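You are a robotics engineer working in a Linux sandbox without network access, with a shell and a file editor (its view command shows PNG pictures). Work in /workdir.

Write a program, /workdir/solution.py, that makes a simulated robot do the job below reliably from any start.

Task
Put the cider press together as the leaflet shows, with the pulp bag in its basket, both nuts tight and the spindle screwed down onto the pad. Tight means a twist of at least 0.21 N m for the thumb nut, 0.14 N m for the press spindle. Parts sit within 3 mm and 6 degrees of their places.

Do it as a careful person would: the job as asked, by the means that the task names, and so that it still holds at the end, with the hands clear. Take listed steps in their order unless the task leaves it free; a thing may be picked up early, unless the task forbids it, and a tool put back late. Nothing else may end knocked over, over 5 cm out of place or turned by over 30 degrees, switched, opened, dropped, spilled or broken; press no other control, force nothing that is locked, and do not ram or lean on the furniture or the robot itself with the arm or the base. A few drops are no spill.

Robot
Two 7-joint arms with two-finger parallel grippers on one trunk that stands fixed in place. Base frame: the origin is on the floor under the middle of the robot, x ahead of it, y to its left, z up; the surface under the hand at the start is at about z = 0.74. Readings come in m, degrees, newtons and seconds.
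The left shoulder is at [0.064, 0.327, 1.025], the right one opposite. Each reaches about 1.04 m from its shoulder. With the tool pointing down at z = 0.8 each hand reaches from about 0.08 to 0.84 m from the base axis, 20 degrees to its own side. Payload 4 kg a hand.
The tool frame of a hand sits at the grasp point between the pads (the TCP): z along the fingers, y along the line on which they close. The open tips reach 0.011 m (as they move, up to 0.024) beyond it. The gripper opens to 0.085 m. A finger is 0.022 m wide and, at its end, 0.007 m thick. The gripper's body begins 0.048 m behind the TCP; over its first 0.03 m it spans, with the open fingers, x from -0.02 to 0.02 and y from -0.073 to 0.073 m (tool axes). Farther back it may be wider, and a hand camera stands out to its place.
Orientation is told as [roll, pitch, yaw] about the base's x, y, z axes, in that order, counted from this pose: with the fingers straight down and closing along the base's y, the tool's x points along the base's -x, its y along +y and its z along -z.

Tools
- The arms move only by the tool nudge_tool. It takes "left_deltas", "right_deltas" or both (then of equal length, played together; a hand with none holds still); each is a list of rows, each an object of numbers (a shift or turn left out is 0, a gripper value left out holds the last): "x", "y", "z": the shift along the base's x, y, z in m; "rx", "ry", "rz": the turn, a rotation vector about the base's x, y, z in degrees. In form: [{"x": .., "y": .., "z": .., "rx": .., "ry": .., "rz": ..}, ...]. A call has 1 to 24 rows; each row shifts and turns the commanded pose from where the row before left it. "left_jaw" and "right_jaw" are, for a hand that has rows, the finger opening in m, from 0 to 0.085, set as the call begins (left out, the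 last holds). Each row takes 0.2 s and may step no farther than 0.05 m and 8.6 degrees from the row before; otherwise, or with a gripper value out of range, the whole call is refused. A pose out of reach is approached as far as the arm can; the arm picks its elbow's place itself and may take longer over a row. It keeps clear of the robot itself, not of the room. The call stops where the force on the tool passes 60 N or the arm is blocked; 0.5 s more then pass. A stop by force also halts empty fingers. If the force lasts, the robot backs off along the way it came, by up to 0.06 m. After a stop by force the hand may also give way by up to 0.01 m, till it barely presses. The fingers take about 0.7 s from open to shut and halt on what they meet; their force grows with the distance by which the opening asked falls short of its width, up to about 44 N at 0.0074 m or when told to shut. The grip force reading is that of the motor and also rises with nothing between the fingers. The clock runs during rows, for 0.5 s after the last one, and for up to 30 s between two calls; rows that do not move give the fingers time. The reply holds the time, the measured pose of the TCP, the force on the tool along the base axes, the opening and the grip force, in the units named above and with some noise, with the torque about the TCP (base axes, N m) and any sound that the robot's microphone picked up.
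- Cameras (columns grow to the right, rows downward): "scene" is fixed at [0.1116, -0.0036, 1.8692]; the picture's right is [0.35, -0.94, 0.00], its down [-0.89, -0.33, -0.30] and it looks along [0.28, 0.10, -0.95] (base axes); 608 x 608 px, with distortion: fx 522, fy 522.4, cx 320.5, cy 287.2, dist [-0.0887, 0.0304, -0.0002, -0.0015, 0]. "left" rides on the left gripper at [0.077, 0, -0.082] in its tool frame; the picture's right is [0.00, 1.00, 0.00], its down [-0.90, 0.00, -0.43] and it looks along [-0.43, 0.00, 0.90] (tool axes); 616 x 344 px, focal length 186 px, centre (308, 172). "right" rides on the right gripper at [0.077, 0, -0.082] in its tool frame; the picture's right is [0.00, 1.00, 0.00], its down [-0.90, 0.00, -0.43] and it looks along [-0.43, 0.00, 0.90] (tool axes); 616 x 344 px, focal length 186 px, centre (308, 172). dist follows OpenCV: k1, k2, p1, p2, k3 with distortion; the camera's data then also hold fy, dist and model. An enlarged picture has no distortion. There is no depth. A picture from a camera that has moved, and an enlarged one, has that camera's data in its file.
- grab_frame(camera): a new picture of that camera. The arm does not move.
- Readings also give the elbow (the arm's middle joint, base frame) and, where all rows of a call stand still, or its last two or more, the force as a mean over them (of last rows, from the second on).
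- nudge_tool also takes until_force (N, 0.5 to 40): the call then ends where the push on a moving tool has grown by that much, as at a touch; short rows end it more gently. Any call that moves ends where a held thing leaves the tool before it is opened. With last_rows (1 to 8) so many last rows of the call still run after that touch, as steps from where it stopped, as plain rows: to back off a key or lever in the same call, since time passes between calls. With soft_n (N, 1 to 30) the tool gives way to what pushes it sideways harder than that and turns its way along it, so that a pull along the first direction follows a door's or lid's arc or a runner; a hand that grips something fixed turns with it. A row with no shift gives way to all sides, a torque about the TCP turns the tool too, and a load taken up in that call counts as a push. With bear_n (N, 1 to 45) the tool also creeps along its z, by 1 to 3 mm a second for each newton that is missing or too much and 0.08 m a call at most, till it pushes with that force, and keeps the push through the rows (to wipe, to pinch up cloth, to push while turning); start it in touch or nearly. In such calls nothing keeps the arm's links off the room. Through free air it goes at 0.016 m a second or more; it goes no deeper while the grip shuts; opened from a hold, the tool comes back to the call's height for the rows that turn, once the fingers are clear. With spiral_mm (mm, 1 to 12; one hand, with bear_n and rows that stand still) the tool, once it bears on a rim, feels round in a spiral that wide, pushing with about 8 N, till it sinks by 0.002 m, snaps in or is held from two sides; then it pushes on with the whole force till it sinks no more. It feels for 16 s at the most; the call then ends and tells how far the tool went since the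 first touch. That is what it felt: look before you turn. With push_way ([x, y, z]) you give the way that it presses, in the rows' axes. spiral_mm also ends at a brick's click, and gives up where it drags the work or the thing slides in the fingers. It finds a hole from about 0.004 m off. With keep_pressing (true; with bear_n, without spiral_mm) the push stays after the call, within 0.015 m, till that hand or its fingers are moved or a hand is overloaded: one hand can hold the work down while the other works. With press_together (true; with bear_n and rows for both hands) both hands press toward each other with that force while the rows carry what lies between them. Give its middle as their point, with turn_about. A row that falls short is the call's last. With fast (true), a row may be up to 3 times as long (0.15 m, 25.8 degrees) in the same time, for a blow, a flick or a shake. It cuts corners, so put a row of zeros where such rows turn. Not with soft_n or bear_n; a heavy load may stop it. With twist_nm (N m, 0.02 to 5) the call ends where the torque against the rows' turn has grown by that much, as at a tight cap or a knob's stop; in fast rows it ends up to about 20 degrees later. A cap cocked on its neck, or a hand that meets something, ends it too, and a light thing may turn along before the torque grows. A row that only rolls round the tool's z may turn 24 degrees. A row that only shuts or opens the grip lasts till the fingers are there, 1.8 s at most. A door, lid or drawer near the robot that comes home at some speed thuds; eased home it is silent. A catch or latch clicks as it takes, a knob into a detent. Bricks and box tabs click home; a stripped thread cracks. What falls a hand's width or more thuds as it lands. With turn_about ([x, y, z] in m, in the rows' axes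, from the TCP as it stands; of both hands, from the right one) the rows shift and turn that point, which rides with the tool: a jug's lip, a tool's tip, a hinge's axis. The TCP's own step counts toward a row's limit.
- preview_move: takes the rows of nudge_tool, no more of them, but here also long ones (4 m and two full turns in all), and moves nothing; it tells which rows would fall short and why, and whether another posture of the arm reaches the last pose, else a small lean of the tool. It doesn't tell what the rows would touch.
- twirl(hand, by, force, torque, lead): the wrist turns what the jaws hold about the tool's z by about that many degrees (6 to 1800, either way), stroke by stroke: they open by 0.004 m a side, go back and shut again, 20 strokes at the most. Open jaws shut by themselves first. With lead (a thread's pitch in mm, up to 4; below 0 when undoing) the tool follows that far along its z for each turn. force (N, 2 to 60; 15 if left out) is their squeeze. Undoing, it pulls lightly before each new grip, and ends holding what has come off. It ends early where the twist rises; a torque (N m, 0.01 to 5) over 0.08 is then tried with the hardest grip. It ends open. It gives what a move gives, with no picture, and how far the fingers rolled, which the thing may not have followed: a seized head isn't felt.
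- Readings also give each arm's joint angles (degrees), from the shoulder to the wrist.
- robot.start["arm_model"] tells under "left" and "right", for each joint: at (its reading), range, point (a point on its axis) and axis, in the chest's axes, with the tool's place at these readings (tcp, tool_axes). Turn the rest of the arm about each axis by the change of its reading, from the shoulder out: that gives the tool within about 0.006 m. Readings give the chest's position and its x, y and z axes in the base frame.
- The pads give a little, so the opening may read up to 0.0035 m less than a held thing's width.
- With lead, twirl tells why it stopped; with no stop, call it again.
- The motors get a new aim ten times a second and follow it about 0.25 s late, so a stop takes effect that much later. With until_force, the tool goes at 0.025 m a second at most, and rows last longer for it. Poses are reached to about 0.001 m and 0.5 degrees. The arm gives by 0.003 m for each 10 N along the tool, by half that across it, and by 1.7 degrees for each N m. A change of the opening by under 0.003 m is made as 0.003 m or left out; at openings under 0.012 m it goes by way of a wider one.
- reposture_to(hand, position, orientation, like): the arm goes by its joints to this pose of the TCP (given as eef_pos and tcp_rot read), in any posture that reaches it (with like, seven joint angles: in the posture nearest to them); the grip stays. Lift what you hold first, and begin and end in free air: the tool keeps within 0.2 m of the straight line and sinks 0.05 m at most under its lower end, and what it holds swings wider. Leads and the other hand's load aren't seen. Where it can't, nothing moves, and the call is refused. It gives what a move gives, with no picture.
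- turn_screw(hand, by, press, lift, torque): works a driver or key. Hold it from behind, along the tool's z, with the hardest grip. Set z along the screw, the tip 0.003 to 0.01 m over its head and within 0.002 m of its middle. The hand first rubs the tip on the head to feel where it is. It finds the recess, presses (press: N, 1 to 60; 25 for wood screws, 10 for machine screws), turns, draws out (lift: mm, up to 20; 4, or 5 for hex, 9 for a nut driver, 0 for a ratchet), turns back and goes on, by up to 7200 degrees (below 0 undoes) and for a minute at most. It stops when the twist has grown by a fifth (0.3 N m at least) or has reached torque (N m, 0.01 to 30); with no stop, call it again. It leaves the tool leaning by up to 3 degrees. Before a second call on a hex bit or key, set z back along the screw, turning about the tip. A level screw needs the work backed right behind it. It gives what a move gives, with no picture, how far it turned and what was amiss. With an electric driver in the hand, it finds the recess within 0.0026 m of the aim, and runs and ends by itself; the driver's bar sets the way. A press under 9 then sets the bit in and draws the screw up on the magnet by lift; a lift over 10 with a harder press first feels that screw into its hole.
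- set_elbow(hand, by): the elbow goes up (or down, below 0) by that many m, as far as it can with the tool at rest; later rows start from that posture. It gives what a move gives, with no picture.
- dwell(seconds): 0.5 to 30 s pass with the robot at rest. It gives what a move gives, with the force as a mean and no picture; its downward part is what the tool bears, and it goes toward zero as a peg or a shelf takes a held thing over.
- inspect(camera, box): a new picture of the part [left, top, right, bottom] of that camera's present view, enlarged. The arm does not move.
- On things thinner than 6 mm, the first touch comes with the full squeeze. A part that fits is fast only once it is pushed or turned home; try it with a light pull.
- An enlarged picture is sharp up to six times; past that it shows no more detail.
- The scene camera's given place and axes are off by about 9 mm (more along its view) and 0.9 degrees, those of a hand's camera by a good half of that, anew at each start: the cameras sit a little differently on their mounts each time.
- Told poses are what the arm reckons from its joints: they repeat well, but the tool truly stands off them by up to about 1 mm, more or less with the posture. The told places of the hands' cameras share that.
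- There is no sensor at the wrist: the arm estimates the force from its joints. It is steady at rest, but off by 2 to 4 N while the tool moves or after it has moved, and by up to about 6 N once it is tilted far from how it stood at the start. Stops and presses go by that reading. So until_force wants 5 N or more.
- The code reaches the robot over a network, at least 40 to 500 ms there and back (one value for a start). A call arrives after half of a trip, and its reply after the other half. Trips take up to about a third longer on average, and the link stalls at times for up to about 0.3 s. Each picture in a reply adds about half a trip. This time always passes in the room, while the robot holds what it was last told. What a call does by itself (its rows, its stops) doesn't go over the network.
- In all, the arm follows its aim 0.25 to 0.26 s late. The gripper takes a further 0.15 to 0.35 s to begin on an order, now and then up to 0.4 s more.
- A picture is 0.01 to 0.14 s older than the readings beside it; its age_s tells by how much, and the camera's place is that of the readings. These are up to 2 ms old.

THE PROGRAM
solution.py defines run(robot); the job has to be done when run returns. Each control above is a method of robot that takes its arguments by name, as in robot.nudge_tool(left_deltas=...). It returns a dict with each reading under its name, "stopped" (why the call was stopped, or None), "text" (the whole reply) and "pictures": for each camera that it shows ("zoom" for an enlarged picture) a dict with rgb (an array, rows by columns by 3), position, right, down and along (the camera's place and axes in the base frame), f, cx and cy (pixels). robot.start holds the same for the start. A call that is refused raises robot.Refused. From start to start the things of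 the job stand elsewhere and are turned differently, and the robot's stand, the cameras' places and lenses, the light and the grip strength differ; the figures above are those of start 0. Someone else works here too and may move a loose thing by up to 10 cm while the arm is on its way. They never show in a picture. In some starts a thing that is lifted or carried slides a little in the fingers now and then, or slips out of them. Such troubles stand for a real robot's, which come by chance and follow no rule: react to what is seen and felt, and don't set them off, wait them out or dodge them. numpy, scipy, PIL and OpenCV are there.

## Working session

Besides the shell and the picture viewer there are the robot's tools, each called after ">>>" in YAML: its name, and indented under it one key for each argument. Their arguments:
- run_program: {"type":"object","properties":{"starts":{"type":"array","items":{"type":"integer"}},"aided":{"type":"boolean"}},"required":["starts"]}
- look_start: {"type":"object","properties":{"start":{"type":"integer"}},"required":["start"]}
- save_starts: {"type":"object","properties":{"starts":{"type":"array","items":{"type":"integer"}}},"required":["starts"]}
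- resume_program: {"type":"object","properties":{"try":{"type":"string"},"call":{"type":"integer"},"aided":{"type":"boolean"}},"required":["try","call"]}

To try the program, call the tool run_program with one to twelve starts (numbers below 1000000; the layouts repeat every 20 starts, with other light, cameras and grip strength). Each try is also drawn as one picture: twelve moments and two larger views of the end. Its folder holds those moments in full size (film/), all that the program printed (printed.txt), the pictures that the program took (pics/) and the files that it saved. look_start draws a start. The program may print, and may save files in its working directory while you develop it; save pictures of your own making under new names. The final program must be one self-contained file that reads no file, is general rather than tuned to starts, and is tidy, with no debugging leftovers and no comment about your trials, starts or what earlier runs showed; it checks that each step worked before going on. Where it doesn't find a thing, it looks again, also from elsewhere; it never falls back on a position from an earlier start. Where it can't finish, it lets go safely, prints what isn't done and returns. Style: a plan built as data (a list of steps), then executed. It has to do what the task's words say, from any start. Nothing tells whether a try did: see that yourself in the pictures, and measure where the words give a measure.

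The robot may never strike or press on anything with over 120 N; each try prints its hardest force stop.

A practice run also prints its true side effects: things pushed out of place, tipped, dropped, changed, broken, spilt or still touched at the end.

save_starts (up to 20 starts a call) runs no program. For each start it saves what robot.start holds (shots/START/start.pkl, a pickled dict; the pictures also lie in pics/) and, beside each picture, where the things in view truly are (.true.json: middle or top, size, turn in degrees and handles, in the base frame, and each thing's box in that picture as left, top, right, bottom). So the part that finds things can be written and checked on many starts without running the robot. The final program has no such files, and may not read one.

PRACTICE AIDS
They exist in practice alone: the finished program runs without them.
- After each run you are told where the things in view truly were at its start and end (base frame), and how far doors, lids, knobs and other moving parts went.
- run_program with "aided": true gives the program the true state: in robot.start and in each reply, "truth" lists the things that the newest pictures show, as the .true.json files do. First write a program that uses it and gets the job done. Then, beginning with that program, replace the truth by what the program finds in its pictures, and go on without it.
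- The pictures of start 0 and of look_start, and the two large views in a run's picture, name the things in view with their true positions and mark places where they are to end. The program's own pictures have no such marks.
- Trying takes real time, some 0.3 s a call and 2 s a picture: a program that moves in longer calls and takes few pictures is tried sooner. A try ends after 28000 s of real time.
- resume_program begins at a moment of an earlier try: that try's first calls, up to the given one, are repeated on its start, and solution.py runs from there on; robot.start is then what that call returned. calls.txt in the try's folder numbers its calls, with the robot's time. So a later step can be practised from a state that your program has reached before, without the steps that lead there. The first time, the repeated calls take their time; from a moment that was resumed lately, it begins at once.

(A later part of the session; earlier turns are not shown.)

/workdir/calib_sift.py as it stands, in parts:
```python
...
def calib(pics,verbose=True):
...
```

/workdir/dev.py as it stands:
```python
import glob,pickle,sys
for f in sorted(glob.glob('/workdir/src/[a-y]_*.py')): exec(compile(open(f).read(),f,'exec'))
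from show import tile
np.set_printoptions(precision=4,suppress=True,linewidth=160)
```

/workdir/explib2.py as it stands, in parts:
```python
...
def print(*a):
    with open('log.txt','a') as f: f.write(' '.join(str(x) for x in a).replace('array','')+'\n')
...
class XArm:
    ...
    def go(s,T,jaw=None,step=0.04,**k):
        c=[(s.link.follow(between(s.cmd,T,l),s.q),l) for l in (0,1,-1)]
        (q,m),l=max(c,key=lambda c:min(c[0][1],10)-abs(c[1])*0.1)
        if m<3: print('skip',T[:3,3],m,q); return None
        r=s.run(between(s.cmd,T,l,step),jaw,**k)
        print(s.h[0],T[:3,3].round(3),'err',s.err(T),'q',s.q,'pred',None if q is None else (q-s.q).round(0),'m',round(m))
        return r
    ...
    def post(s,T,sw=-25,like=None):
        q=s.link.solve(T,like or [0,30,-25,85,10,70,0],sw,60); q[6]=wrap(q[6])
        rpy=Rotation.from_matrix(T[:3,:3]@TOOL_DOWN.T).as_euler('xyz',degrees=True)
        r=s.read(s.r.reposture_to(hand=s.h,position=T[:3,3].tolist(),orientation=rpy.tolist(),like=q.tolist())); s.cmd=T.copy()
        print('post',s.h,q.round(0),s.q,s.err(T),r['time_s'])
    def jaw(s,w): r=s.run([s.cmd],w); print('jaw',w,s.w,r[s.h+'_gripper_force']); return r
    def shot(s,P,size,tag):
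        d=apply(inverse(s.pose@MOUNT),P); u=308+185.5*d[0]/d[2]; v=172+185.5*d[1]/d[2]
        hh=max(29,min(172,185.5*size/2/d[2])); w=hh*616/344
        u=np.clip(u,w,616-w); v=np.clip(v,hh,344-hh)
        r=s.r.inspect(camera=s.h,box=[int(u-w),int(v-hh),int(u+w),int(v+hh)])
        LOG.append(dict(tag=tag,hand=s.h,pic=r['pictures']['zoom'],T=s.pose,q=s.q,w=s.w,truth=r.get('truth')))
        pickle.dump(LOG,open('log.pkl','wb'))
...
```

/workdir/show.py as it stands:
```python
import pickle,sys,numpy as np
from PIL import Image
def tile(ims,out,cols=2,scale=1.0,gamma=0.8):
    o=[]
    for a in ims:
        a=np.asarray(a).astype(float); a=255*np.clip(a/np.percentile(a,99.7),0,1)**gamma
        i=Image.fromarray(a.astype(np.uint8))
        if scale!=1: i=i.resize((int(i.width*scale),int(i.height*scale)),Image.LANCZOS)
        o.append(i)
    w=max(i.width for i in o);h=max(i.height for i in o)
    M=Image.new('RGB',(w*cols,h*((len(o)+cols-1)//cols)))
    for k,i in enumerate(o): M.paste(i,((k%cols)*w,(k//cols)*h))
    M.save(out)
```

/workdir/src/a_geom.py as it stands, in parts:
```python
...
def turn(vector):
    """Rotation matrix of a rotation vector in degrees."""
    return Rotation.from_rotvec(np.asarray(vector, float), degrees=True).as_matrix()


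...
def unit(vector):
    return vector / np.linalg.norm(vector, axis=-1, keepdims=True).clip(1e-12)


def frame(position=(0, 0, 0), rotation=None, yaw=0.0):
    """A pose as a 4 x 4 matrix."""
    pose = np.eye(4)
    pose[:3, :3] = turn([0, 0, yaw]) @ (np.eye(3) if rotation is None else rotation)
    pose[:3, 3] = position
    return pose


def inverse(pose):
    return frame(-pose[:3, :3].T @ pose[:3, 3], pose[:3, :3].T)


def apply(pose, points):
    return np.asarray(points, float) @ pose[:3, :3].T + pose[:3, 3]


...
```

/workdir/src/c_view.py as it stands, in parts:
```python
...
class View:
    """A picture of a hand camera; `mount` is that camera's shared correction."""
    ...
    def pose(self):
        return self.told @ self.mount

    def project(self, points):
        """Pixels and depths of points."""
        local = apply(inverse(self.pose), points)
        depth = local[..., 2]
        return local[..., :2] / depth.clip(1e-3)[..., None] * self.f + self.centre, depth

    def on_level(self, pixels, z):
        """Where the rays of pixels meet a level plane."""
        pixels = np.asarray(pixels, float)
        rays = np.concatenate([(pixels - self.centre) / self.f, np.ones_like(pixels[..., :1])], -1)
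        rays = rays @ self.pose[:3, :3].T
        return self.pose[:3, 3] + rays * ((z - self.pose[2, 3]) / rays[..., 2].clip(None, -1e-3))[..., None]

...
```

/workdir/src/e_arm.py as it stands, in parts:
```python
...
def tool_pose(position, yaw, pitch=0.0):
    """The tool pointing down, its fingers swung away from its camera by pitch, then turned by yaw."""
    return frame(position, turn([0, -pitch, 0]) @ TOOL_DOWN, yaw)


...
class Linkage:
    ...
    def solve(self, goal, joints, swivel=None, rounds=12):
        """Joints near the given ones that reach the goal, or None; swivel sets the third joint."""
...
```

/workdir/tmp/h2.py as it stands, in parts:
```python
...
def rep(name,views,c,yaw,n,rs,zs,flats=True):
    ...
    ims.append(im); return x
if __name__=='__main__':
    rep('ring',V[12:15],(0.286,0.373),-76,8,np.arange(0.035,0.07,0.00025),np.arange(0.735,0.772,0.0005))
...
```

View /workdir/tmp/a.png

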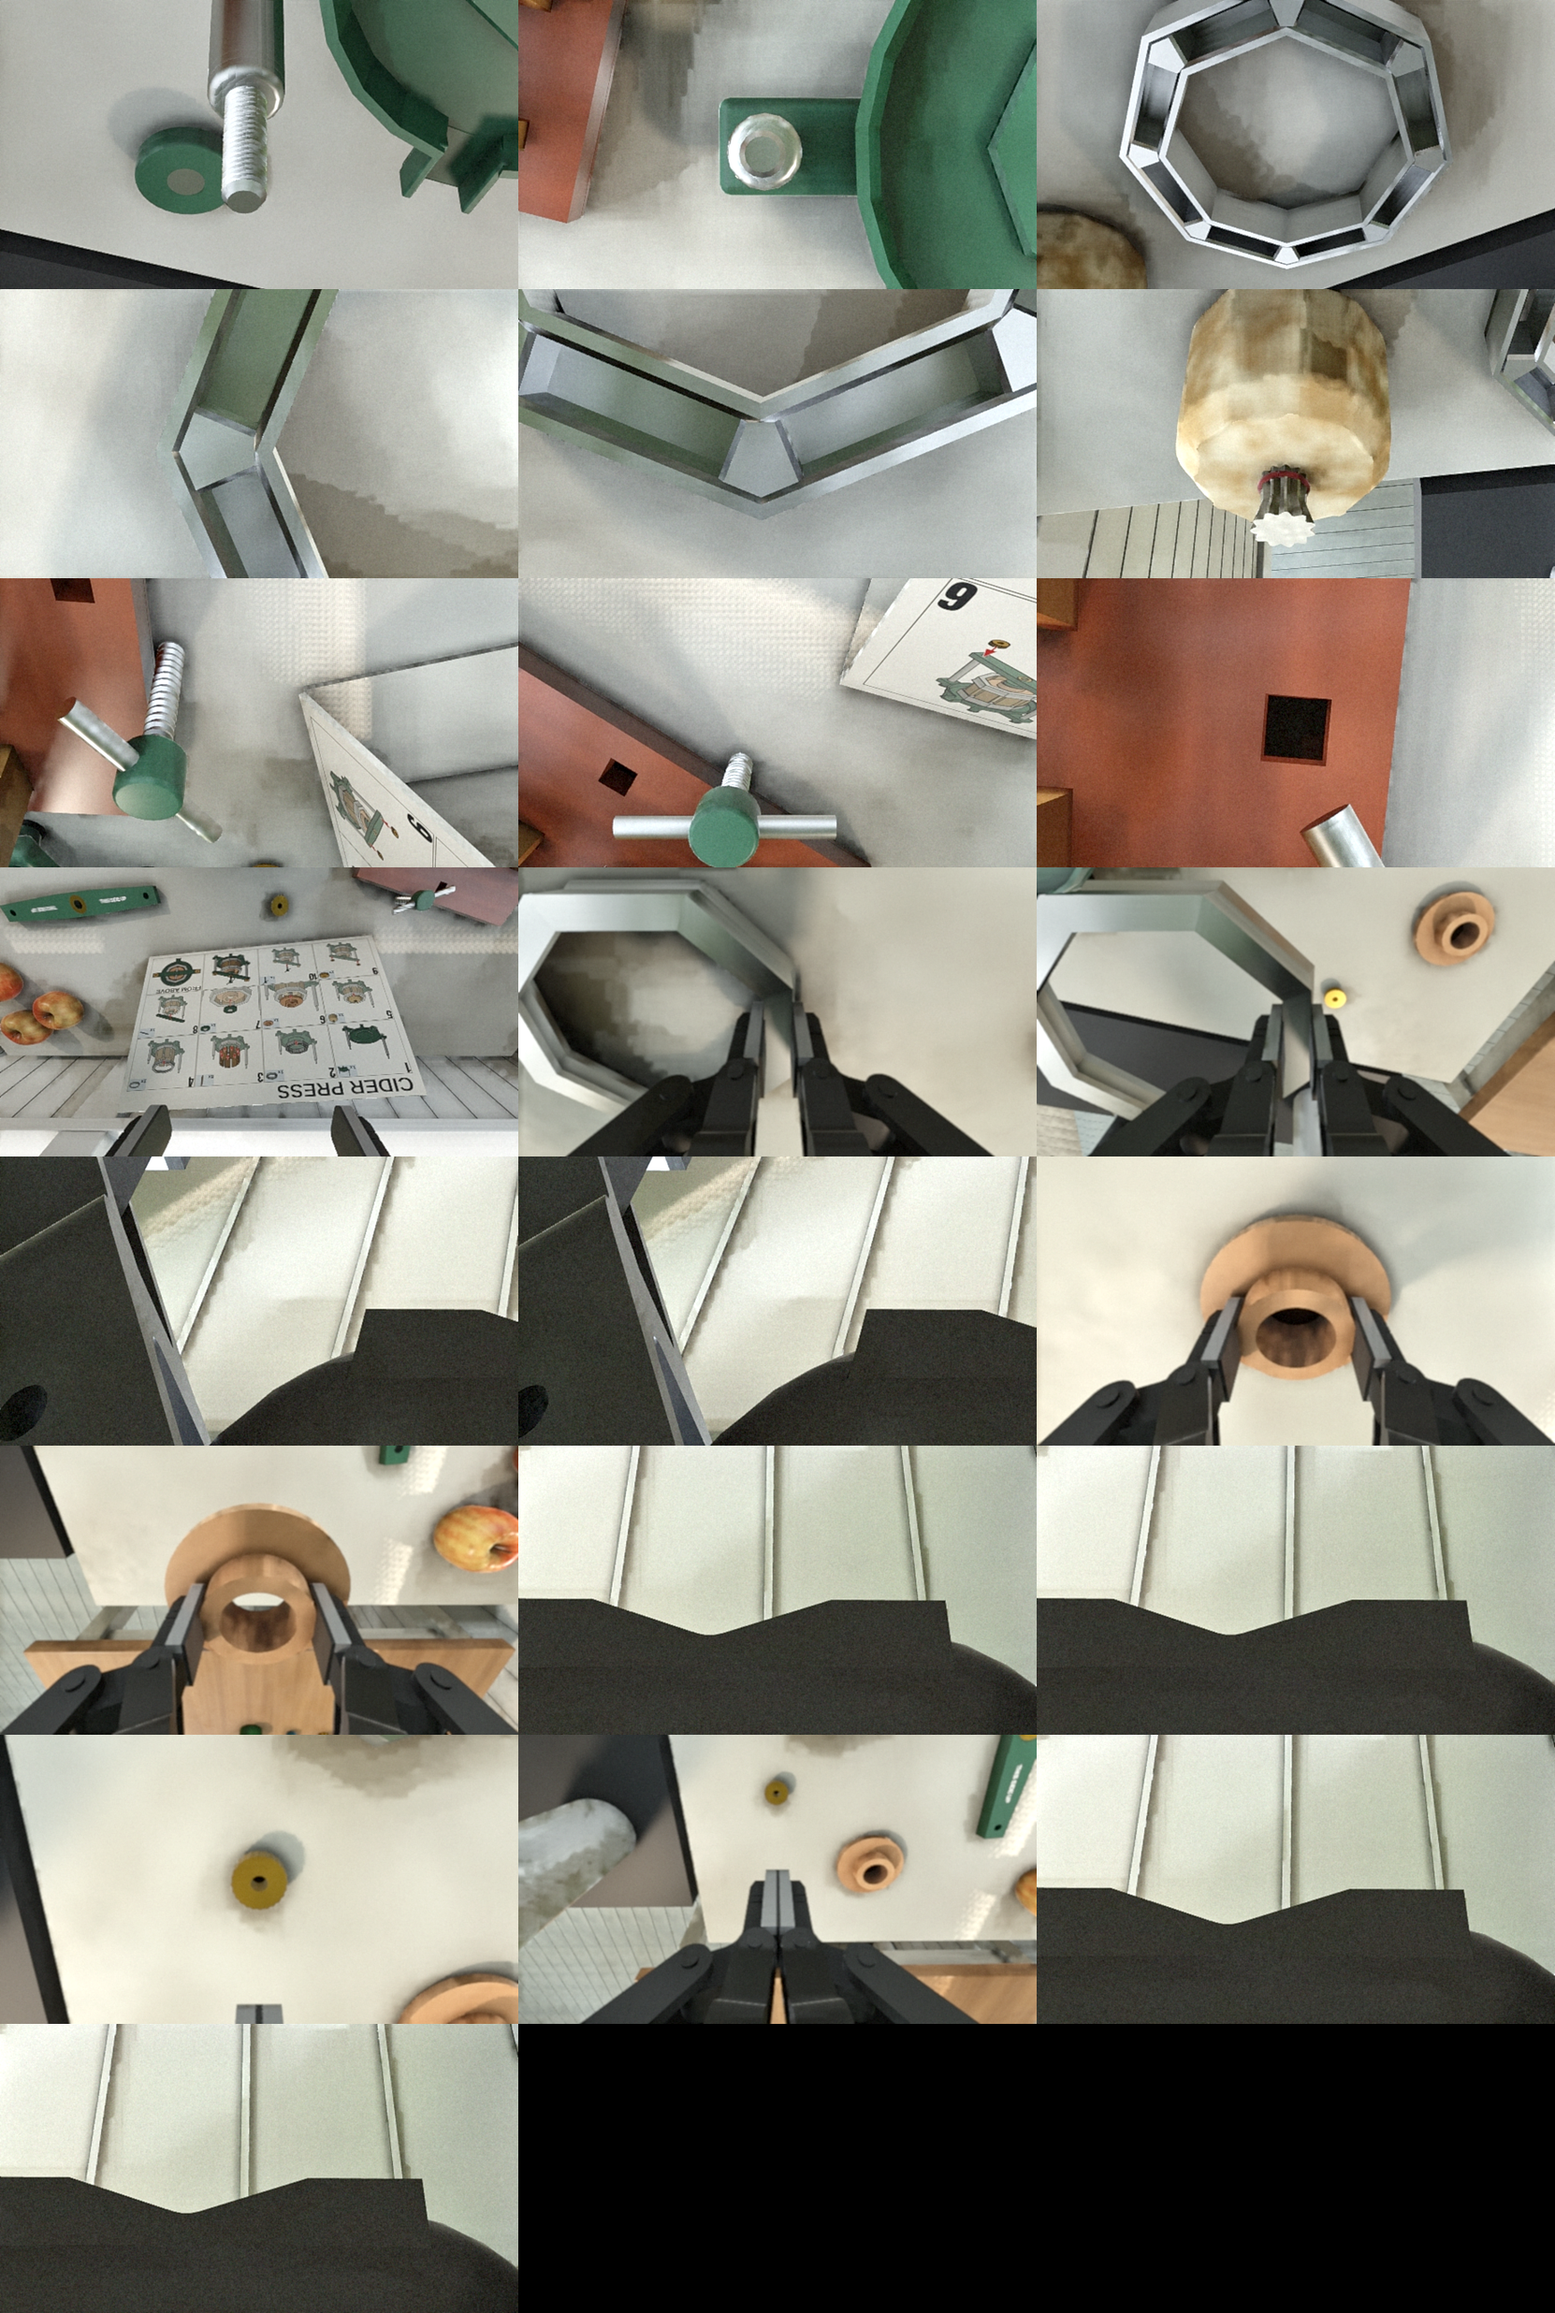

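```bash
cd /workdir; cat > body.py <<'E'
def run(robot):
    np.set_printoptions(suppress=True,linewidth=200,precision=4)
    l=XArm(robot,'left');r=XArm(robot,'right')
    HL=tool_pose([0.45,0.35,1.05],90); HR=tool_pose([0.45,-0.35,1.05],-90)
    r.post(HR); l.post(HL)
    def under(a,b,s,items,H,Hb):
        b.go(tool_pose([0.42,-s*0.12,1.03],-s*270,35))
        for tag,P,yaw,z,op,sz,off in items:
            a.go(tool_pose([*P,0.97],yaw),op); a.go(tool_pose([*P,z],yaw),step=0.02); a.jaw(0)
            a.go(tool_pose([*P,0.97],yaw)); a.shot(apply(a.pose,[0,off,0.02]),0.2,tag+'held')
            T=tool_pose([0.42,s*0.2,1.04],s*90); a.go(T)
            for ang in (65,30):
                a.go(frame([0.42,s*0.08,1.0],turn([-s*ang,0,0])@T[:3,:3])); b.shot(apply(a.pose,[0,off,0.02]),sz,tag+'under')
            a.go(T); a.go(tool_pose([*P,0.97],yaw)); a.go(tool_pose([*P,z+0.001],yaw),step=0.02); a.jaw(op); a.go(tool_pose([*P,0.97],yaw))
        a.go(H); b.go(Hb)
    under(r,l,-1,(('hoop',[0.364+0.058*np.cos(np.radians(-73.5)),-0.138+0.058*np.sin(np.radians(-73.5))],-163.5,0.769,0.04,0.13,-0.058),('plate',[0.43,-0.383],-90,0.772,0.08,0.1,0),('beam',[0.571,-0.203],-84,0.764,0.06,0.12,0)),HR,HL)
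    under(l,r,1,(('ring',[0.286+0.053*np.cos(np.radians(-8.5)),0.373+0.053*np.sin(np.radians(-8.5))],81.5,0.774,0.04,0.13,0.053),('pad',[0.256,0.187],90,0.764,0.07,0.05,0)),HL,HR)
    for w in (0.085,0.06,0.04,0.02):
        l.jaw(w); l.shot(apply(l.pose,[0,0,0]),0.4,'fing%f'%w)
E
cat src/a_geom.py src/c_view.py src/e_arm.py explib2.py body.py > solution.py
./py - <<'E'
from calib_sift import *
L=pickle.load(open('runs/004_start0/log.pkl','rb'))+pickle.load(open('runs/006_start0/log.pkl','rb'))[:28]
out={h:calib([l['pic'] for l in L if l['hand']==h]) for h in('left','right')}
pickle.dump(out,open('tmp/cal0.pkl','wb'))
E
```

```text
17131 4072 t mm [ 3.97 -2.04 -2.91] r deg [-0.672 -0.072 -0.121] 1.9102327030408692e-07 rms 0.4 sd [0.09 0.12 0.15 0.24 0.25 0.23 0.  ]
9281 4251 t mm [-0.51 -1.54 12.72] r deg [0.154 0.348 0.132] 7.705378819379175e-08 rms 0.35 sd [0.09 0.14 0.19 0.29 0.31 0.39 0.  ]
```

>>> run_program:
  starts: [0]
  aided: true

```text
start 0: the program ran to its end; ended at 154 s after 89 calls; force stops 0; side effects: none; picture: runs/007_start0/film.png
truly, at the start (base frame, m): press base middle [0.413, 0.1, 0.831], turned -90.0 degrees; pocket ring middle [0.286, 0.373, 0.752], turned -76.0 degrees; stave middle [0.481, 0.507, 0.792], turned -104.0 degrees; stave middle [0.465, 0.444, 0.792], turned -104.0 degrees; stave middle [0.449, 0.38, 0.792], turned -104.0 degrees; stave middle [0.432, 0.316, 0.792], turned -104.0 degrees; stave middle [0.525, 0.496, 0.792], turned -104.0 degrees; stave middle [0.509, 0.432, 0.792], turned -104.0 degrees; stave middle [0.492, 0.368, 0.792], turned -104.0 degrees; stave middle [0.476, 0.305, 0.792], turned -104.0 degrees; top hoop middle [0.364, -0.138, 0.75], turned -96.0 degrees; pulp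 bag middle [0.273, 0.518, 0.784], turned 0.0 degrees; pressing plate middle [0.43, -0.383, 0.755], turned 52.0 degrees; pressure pad middle [0.256, 0.187, 0.748], turned -144.0 degrees; cross beam middle [0.571, -0.203, 0.748], turned -84.0 degrees; thumb nut middle [0.297, -0.275, 0.747], turned -77.0 degrees
truly, at the end (base frame, m): press base middle [0.413, 0.1, 0.831], turned -90.0 degrees; pocket ring middle [0.286, 0.373, 0.752], turned -76.0 degrees; stave middle [0.481, 0.507, 0.792], turned -104.0 degrees; stave middle [0.465, 0.444, 0.792], turned -104.0 degrees; stave middle [0.449, 0.38, 0.792], turned -104.0 degrees; stave middle [0.432, 0.316, 0.792], turned -104.0 degrees; stave middle [0.525, 0.496, 0.792], turned -104.0 degrees; stave middle [0.509, 0.432, 0.792], turned -104.0 degrees; stave middle [0.492, 0.368, 0.792], turned -104.0 degrees; stave middle [0.476, 0.305, 0.792], turned -104.0 degrees; top hoop middle [0.364, -0.14, 0.75], turned -96.0 degrees; pulp bag middle [0.273, 0.518, 0.784], turned 0.0 degrees; pressing plate middle [0.43, -0.383, 0.755], turned 52.0 degrees; pressure pad middle [0.256, 0.187, 0.748], turned -144.0 degrees; cross beam middle [0.569, -0.203, 0.748], turned -84.0 degrees; thumb nut middle [0.297, -0.275, 0.747], turned -77.0 degrees
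```

```bash
cd /workdir; d=$(ls -d runs/*|tail -1); grep -v '^[lr] ' $d/log.txt | sed 's/  */ /g'|cut -c1-200; ./py - <<E
from dev import *
L=pickle.load(open('$d/log.pkl','rb'))
print([(i,l['tag']) for i,l in enumerate(L) if l['tag'] not in('wide',)])
tile([l['pic']['rgb'] for l in L if 'under' in l['tag']],'tmp/a.png',3,0.85)
E
```

```text
post right [-23. 13. -25. 92. 6. 76. 87.] [-22.2 13.3 -24.1 91.9 5.5 76. 87.2] (([-0.4, -0.2, 0.1]), ([ 0. , 0. , -0.2])) 3.4
post left [-23. 13. -25. 92. 6. 76. 87.] [-21. 13.3 -22.7 91.8 5.3 76. 87.4] (([-0.3, 0.4, -0.7]), ([0.1, 0.1, 0.2])) 10.6
jaw 0 0.0115 43.1
jaw 0.04 0.04 0.1
jaw 0 0.0496 43.4
jaw 0.08 0.0803 0.1
jaw 0 0.0339 43.7
jaw 0.06 0.0608 0.1
jaw 0 0.0166 43.7
jaw 0.04 0.0403 0.1
skip [0.256 0.187 0.764] 1.1683780150074767 [ 27.037 31.4844 -11.665 143.8316 49.4181 7.9966 3.8682]
jaw 0 0.0 32.3
skip [0.256 0.187 0.765] 1.1364340975831055 [ 28.5394 31.0532 -9.6573 143.8636 42.5263 7.3651 10.9051]
jaw 0.07 0.0704 0.1
jaw 0.085 0.0851 0.1
jaw 0.06 0.0605 0.0
jaw 0.04 0.0403 0.0
jaw 0.02 0.0205 0.2
[(0, 'hoopheld'), (1, 'hoopunder'), (2, 'hoopunder'), (3, 'plateheld'), (4, 'plateunder'), (5, 'plateunder'), (6, 'beamheld'), (7, 'beamunder'), (8, 'beamunder'), (9, 'ringheld'), (10, 'ringunder'), (11, 'ringunder'), (12, 'padheld'), (13, 'padunder'), (14, 'padunder'), (15, 'fing0.085000'), (16, 'fing0.060000'), (17, 'fing0.040000'), (18, 'fing0.020000')]
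```

View /workdir/tmp/a.png

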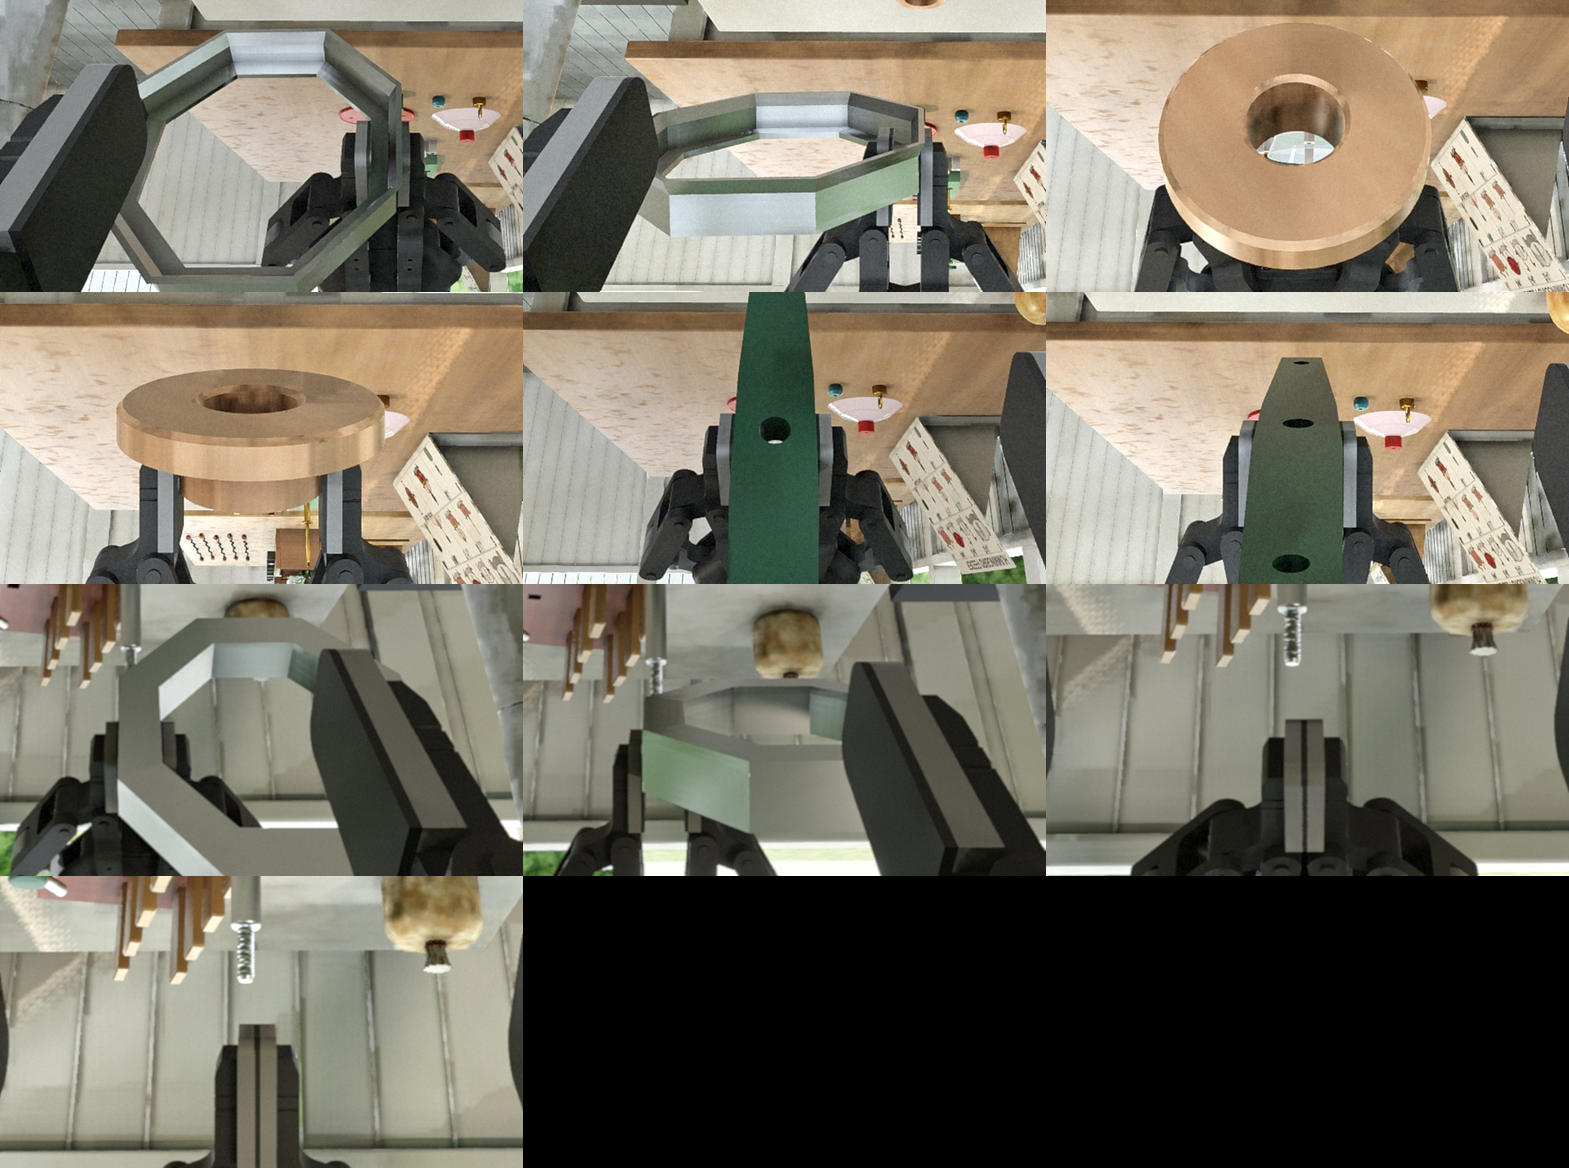

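```bash
cd /workdir
cat > tmp/h3.py <<'E'
import h1
from h2 import *
L=h1.L+pickle.load(open('runs/006_start0/log.pkl','rb'))+pickle.load(open('runs/007_start0/log.pkl','rb'))
M={h:frame(cal[h][:3],turn(np.degrees(cal[h][3:6]))) for h in cal}
for l in L: l['v']=View(l['pic'],M[l['hand']],l['w'])
def W(tag,h=None): return [l['v'] for l in L if l['tag']==tag and h in(None,l['hand'])]
def tri(*obs):
    A=np.zeros((3,3));b=np.zeros(3)
    for v,px in obs:
        d=unit(v.pose[:3,:3]@np.r_[(np.array(px)-v.centre)/v.f,1]); P=np.eye(3)-np.outer(d,d); A+=P;b+=P@v.pose[:3,3]
    return np.linalg.solve(A,b)
if __name__=='__main__':
    rep('ring',W('ring'),(0.286,0.373),-76,8,np.arange(0.035,0.07,0.00025),np.arange(0.735,0.772,0.0005))
    x=rep('boss',W('base','left'),(0.4255,0.1),0,8,np.arange(0.03,0.06,0.00025),np.arange(0.755,0.795,0.0005))
    y=rep('bossR',W('base','right'),(0.4255,0.1),0,8,np.arange(0.03,0.06,0.00025),np.arange(0.755,0.795,0.0005))
    rep('rim',W('base','left'),x[:2]/1e3,0,24,np.arange(0.07,0.1,0.00025),np.arange(0.755,0.8,0.0005),False)
    rep('rimR',W('base','right'),y[:2]/1e3,0,24,np.arange(0.07,0.1,0.00025),np.arange(0.755,0.8,0.0005),False)
    rep('hoop',W('hoop'),(0.364,-0.138),-96,8,np.arange(0.04,0.075,0.00025),np.arange(0.735,0.772,0.0005))
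    rep('plate',W('plate'),(0.43,-0.383),0,32,np.arange(0.01,0.05,0.00025),np.arange(0.735,0.778,0.0005),False)
    rep('nut',W('nut'),(0.297,-0.275),0,32,np.arange(0.002,0.02,0.00025),np.arange(0.735,0.76,0.0005),False)
    rep('bag',W('bag'),(0.273,0.518),0,32,np.arange(0.004,0.045,0.00025),np.arange(0.79,0.835,0.0005),False)
    rep('post',W('post'),(0.425,0.221),0,16,np.arange(0.001,0.012,0.00025),np.arange(0.88,0.93,0.0005),False)
    rep('pad',W('base','left')+W('post')[:1]+W('padheld'),(0.256,0.187),0,32,np.arange(0.004,0.03,0.00025),np.arange(0.735,0.762,0.0005),False)
    rep('head',W('spindle')+W('rack'),(0.59,0.335),0,32,np.arange(0.004,0.02,0.00025),np.arange(0.79,0.85,0.0005),False)
    tile(ims,'tmp/a.png',6,0.6,gamma=1)
E
./py tmp/h3.py
```

```text
ring [285.65 373.58 -75.53  48.11 764.43] [(48.0, 24.5, 0.858), (59.3, 22.0, 0.763), (45.5, 24.0, 0.734), (45.5, -0.0, 0.68), (62.8, 24.0, 0.679), (44.8, 29.0, 0.634), (62.0, 18.5, 0.615), (46.0, 32.0, 0.603)]
boss [424.65 101.21   0.32  43.21 782.18] [(43.3, 42.0, 0.771), (44.3, 39.0, 0.771), (48.3, 41.0, 0.621), (59.8, 55.0, 0.263), (33.5, 30.5, 0.163), (30.8, 25.5, 0.16), (30.0, 48.0, 0.159), (34.5, 40.5, 0.159)]
bossR [424.64  99.15   0.48  44.13 779.6 ] [(44.3, 39.5, 0.75), (48.0, 41.0, 0.586), (59.8, 55.0, 0.213), (58.3, 55.0, 0.21), (36.3, 17.0, 0.142), (30.5, 32.0, 0.099), (30.0, 24.5, 0.099), (33.8, 45.5, 0.099)]
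rim [424.56 101.21   1.64  92.32 789.62] [(92.3, 50.0, 0.767), (88.0, 50.5, 0.754), (83.5, 35.5, 0.654), (80.5, 40.5, 0.605), (80.5, 35.5, 0.6), (95.0, 15.5, 0.516)]
rimR [424.76  99.09   0.09  91.77 790.3 ] [(91.8, 50.5, 0.745), (87.8, 50.0, 0.728), (83.0, 36.5, 0.652), (84.8, 60.0, 0.636), (80.0, 39.0, 0.605), (93.8, 16.0, 0.511)]
hoop [ 363.01 -139.17  -95.8    49.72  758.53] [(49.8, 18.5, 0.702), (62.5, 21.0, 0.538), (52.3, 10.5, 0.53), (55.8, 2.0, 0.514), (47.8, 14.0, 0.49), (70.0, 4.0, 0.419), (53.8, -2.5, 0.398), (52.3, -0.0, 0.38)]
plate [ 430.1  -383.63    0.47   14.09  765.41] [(17.0, 29.5, 0.72), (14.0, 25.5, 0.694), (13.3, 33.5, 0.69), (46.5, 11.5, 0.625), (16.8, 1.5, 0.62), (15.3, 14.5, 0.6), (17.3, -2.5, 0.577), (25.3, 29.5, 0.56)]
nut [ 297.25 -276.22    0.82    3.83  754.31] [(14.5, 13.5, 0.737), (4.0, 13.0, 0.708), (4.3, 2.0, 0.551), (4.5, -1.5, 0.543), (15.3, 5.0, 0.532), (2.5, 16.0, 0.4), (12.5, -0.5, 0.323), (11.5, -1.5, 0.32)]
bag [273.15 518.24  -0.09  11.43 813.98] [(11.0, 88.0, 0.531), (11.5, 74.0, 0.521), (11.3, 68.5, 0.499), (4.0, 62.5, 0.482), (5.0, 62.0, 0.481), (5.3, 68.5, 0.477), (5.0, 66.0, 0.474), (7.8, 68.5, 0.473)]
post [424.43 220.48   0.54   6.88 897.03] [(6.8, 154.5, 0.592), (7.0, 157.0, 0.588), (6.8, 160.0, 0.573), (4.8, 155.0, 0.559), (4.8, 158.0, 0.557), (4.8, 151.5, 0.554), (8.2, 140.0, 0.55), (3.5, 156.5, 0.531)]
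pad [255.84 187.72   0.46   8.25 755.91] [(8.3, 16.0, 0.593), (21.8, 14.5, 0.535), (4.0, 5.0, 0.334), (7.8, -2.5, 0.297), (4.0, -5.0, 0.282)]
head [587.93 335.45   0.55   2.95 805.96] [(18.5, 52.5, 0.369), (4.0, 67.0, 0.365), (5.5, 75.0, 0.359), (7.3, 74.0, 0.349), (4.0, 61.0, 0.328), (15.8, 50.0, 0.325), (4.0, 56.5, 0.319), (4.0, 54.0, 0.318)]
```

```bash
cd /workdir; cat > tmp/h4.py <<'E'
from h3 import *
S=W('spindle'); Hh=W('hole')[0]; RK=W('rack')
def px(x,y,c,r): return ((x-523*c)/0.849,(y-291.5*r)/0.849)
def ortho(v,c,yaw,z,sx,sy,res,grid=0.01):
    xs=np.arange(-sx,sx,res); ys=np.arange(sy,-sy,-res)
    P=apply(frame([c[0],c[1],z],yaw=yaw),np.stack([*np.meshgrid(xs,ys),np.zeros((len(ys),len(xs)))],-1))
    im=cv2.remap(v.rgb,v.project(P)[0].astype(np.float32),None,cv2.INTER_CUBIC)
    for g in np.arange(-np.floor(sx/grid),np.floor(sx/grid)+1)*grid:
        u=int(round((g+sx)/res)); im[::4,min(u,len(xs)-1)]=(0,255,255); cv2.putText(im,'%d'%round(g*1e3),(u-8,10),0,0.3,(0,0,255))
    for g in np.arange(-np.floor(sy/grid),np.floor(sy/grid)+1)*grid:
        u=int(round((sy-g)/res)); im[min(u,len(ys)-1),::4]=(0,255,255); cv2.putText(im,'%d'%round(g*1e3),(0,u+3),0,0.3,(0,0,255))
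    return im
if __name__=='__main__':
    print('head',tri((S[0],px(148,797,0,2)),(S[1],px(730,840,1,2))))
    for a,b in (((68,715),(619,833)),((215,840),(843,832))): print('bar',tri((S[0],px(*a,0,2)),(S[1],px(*b,1,2))))
    h=tri((Hh,px(1306.5,735.7,2,2)),(S[1],px(622,783,1,2))); print('hole',h)
    print(Hh.on_level([px(*p,2,2) for p in((1276,700),(1342,704),(1337,772),(1271,767))],h[2]))
    c=np.array([0.4786,0.406])
    print(apply(inverse(frame([*c,0],yaw=-104.2)),h))
    a=ortho(RK[0],c,-104.2,h[2],0.15,0.1,0.0004); b=ortho(W('beam')[0],(0.571,-0.2035),-84,0.756,0.15,0.03,0.0004)
    d=ortho(W('base','left')[5],(0.4246,0.1012),-90+0.3,0.79,0.15,0.12,0.0004)
    e=ortho(W('base','left')[0],(0.4246,0.1012),-90+0.3,0.776,0.15,0.04,0.0004)
    tile([np.vstack([a,b]),np.vstack([d,e])],'tmp/a.png',2)
E
./py tmp/h4.py
```

```text
head [0.5639 0.3394 0.82  ]
bar [0.5518 0.3775 0.8171]
bar [0.5786 0.3015 0.815 ]
hole [0.5478 0.3899 0.7668]
[[0.5427 0.3974 0.7668]
 [0.5557 0.3945 0.7668]
 [0.5526 0.3813 0.7668]
 [0.5394 0.3845 0.7668]]
[-0.0014  0.071   0.7668]
```

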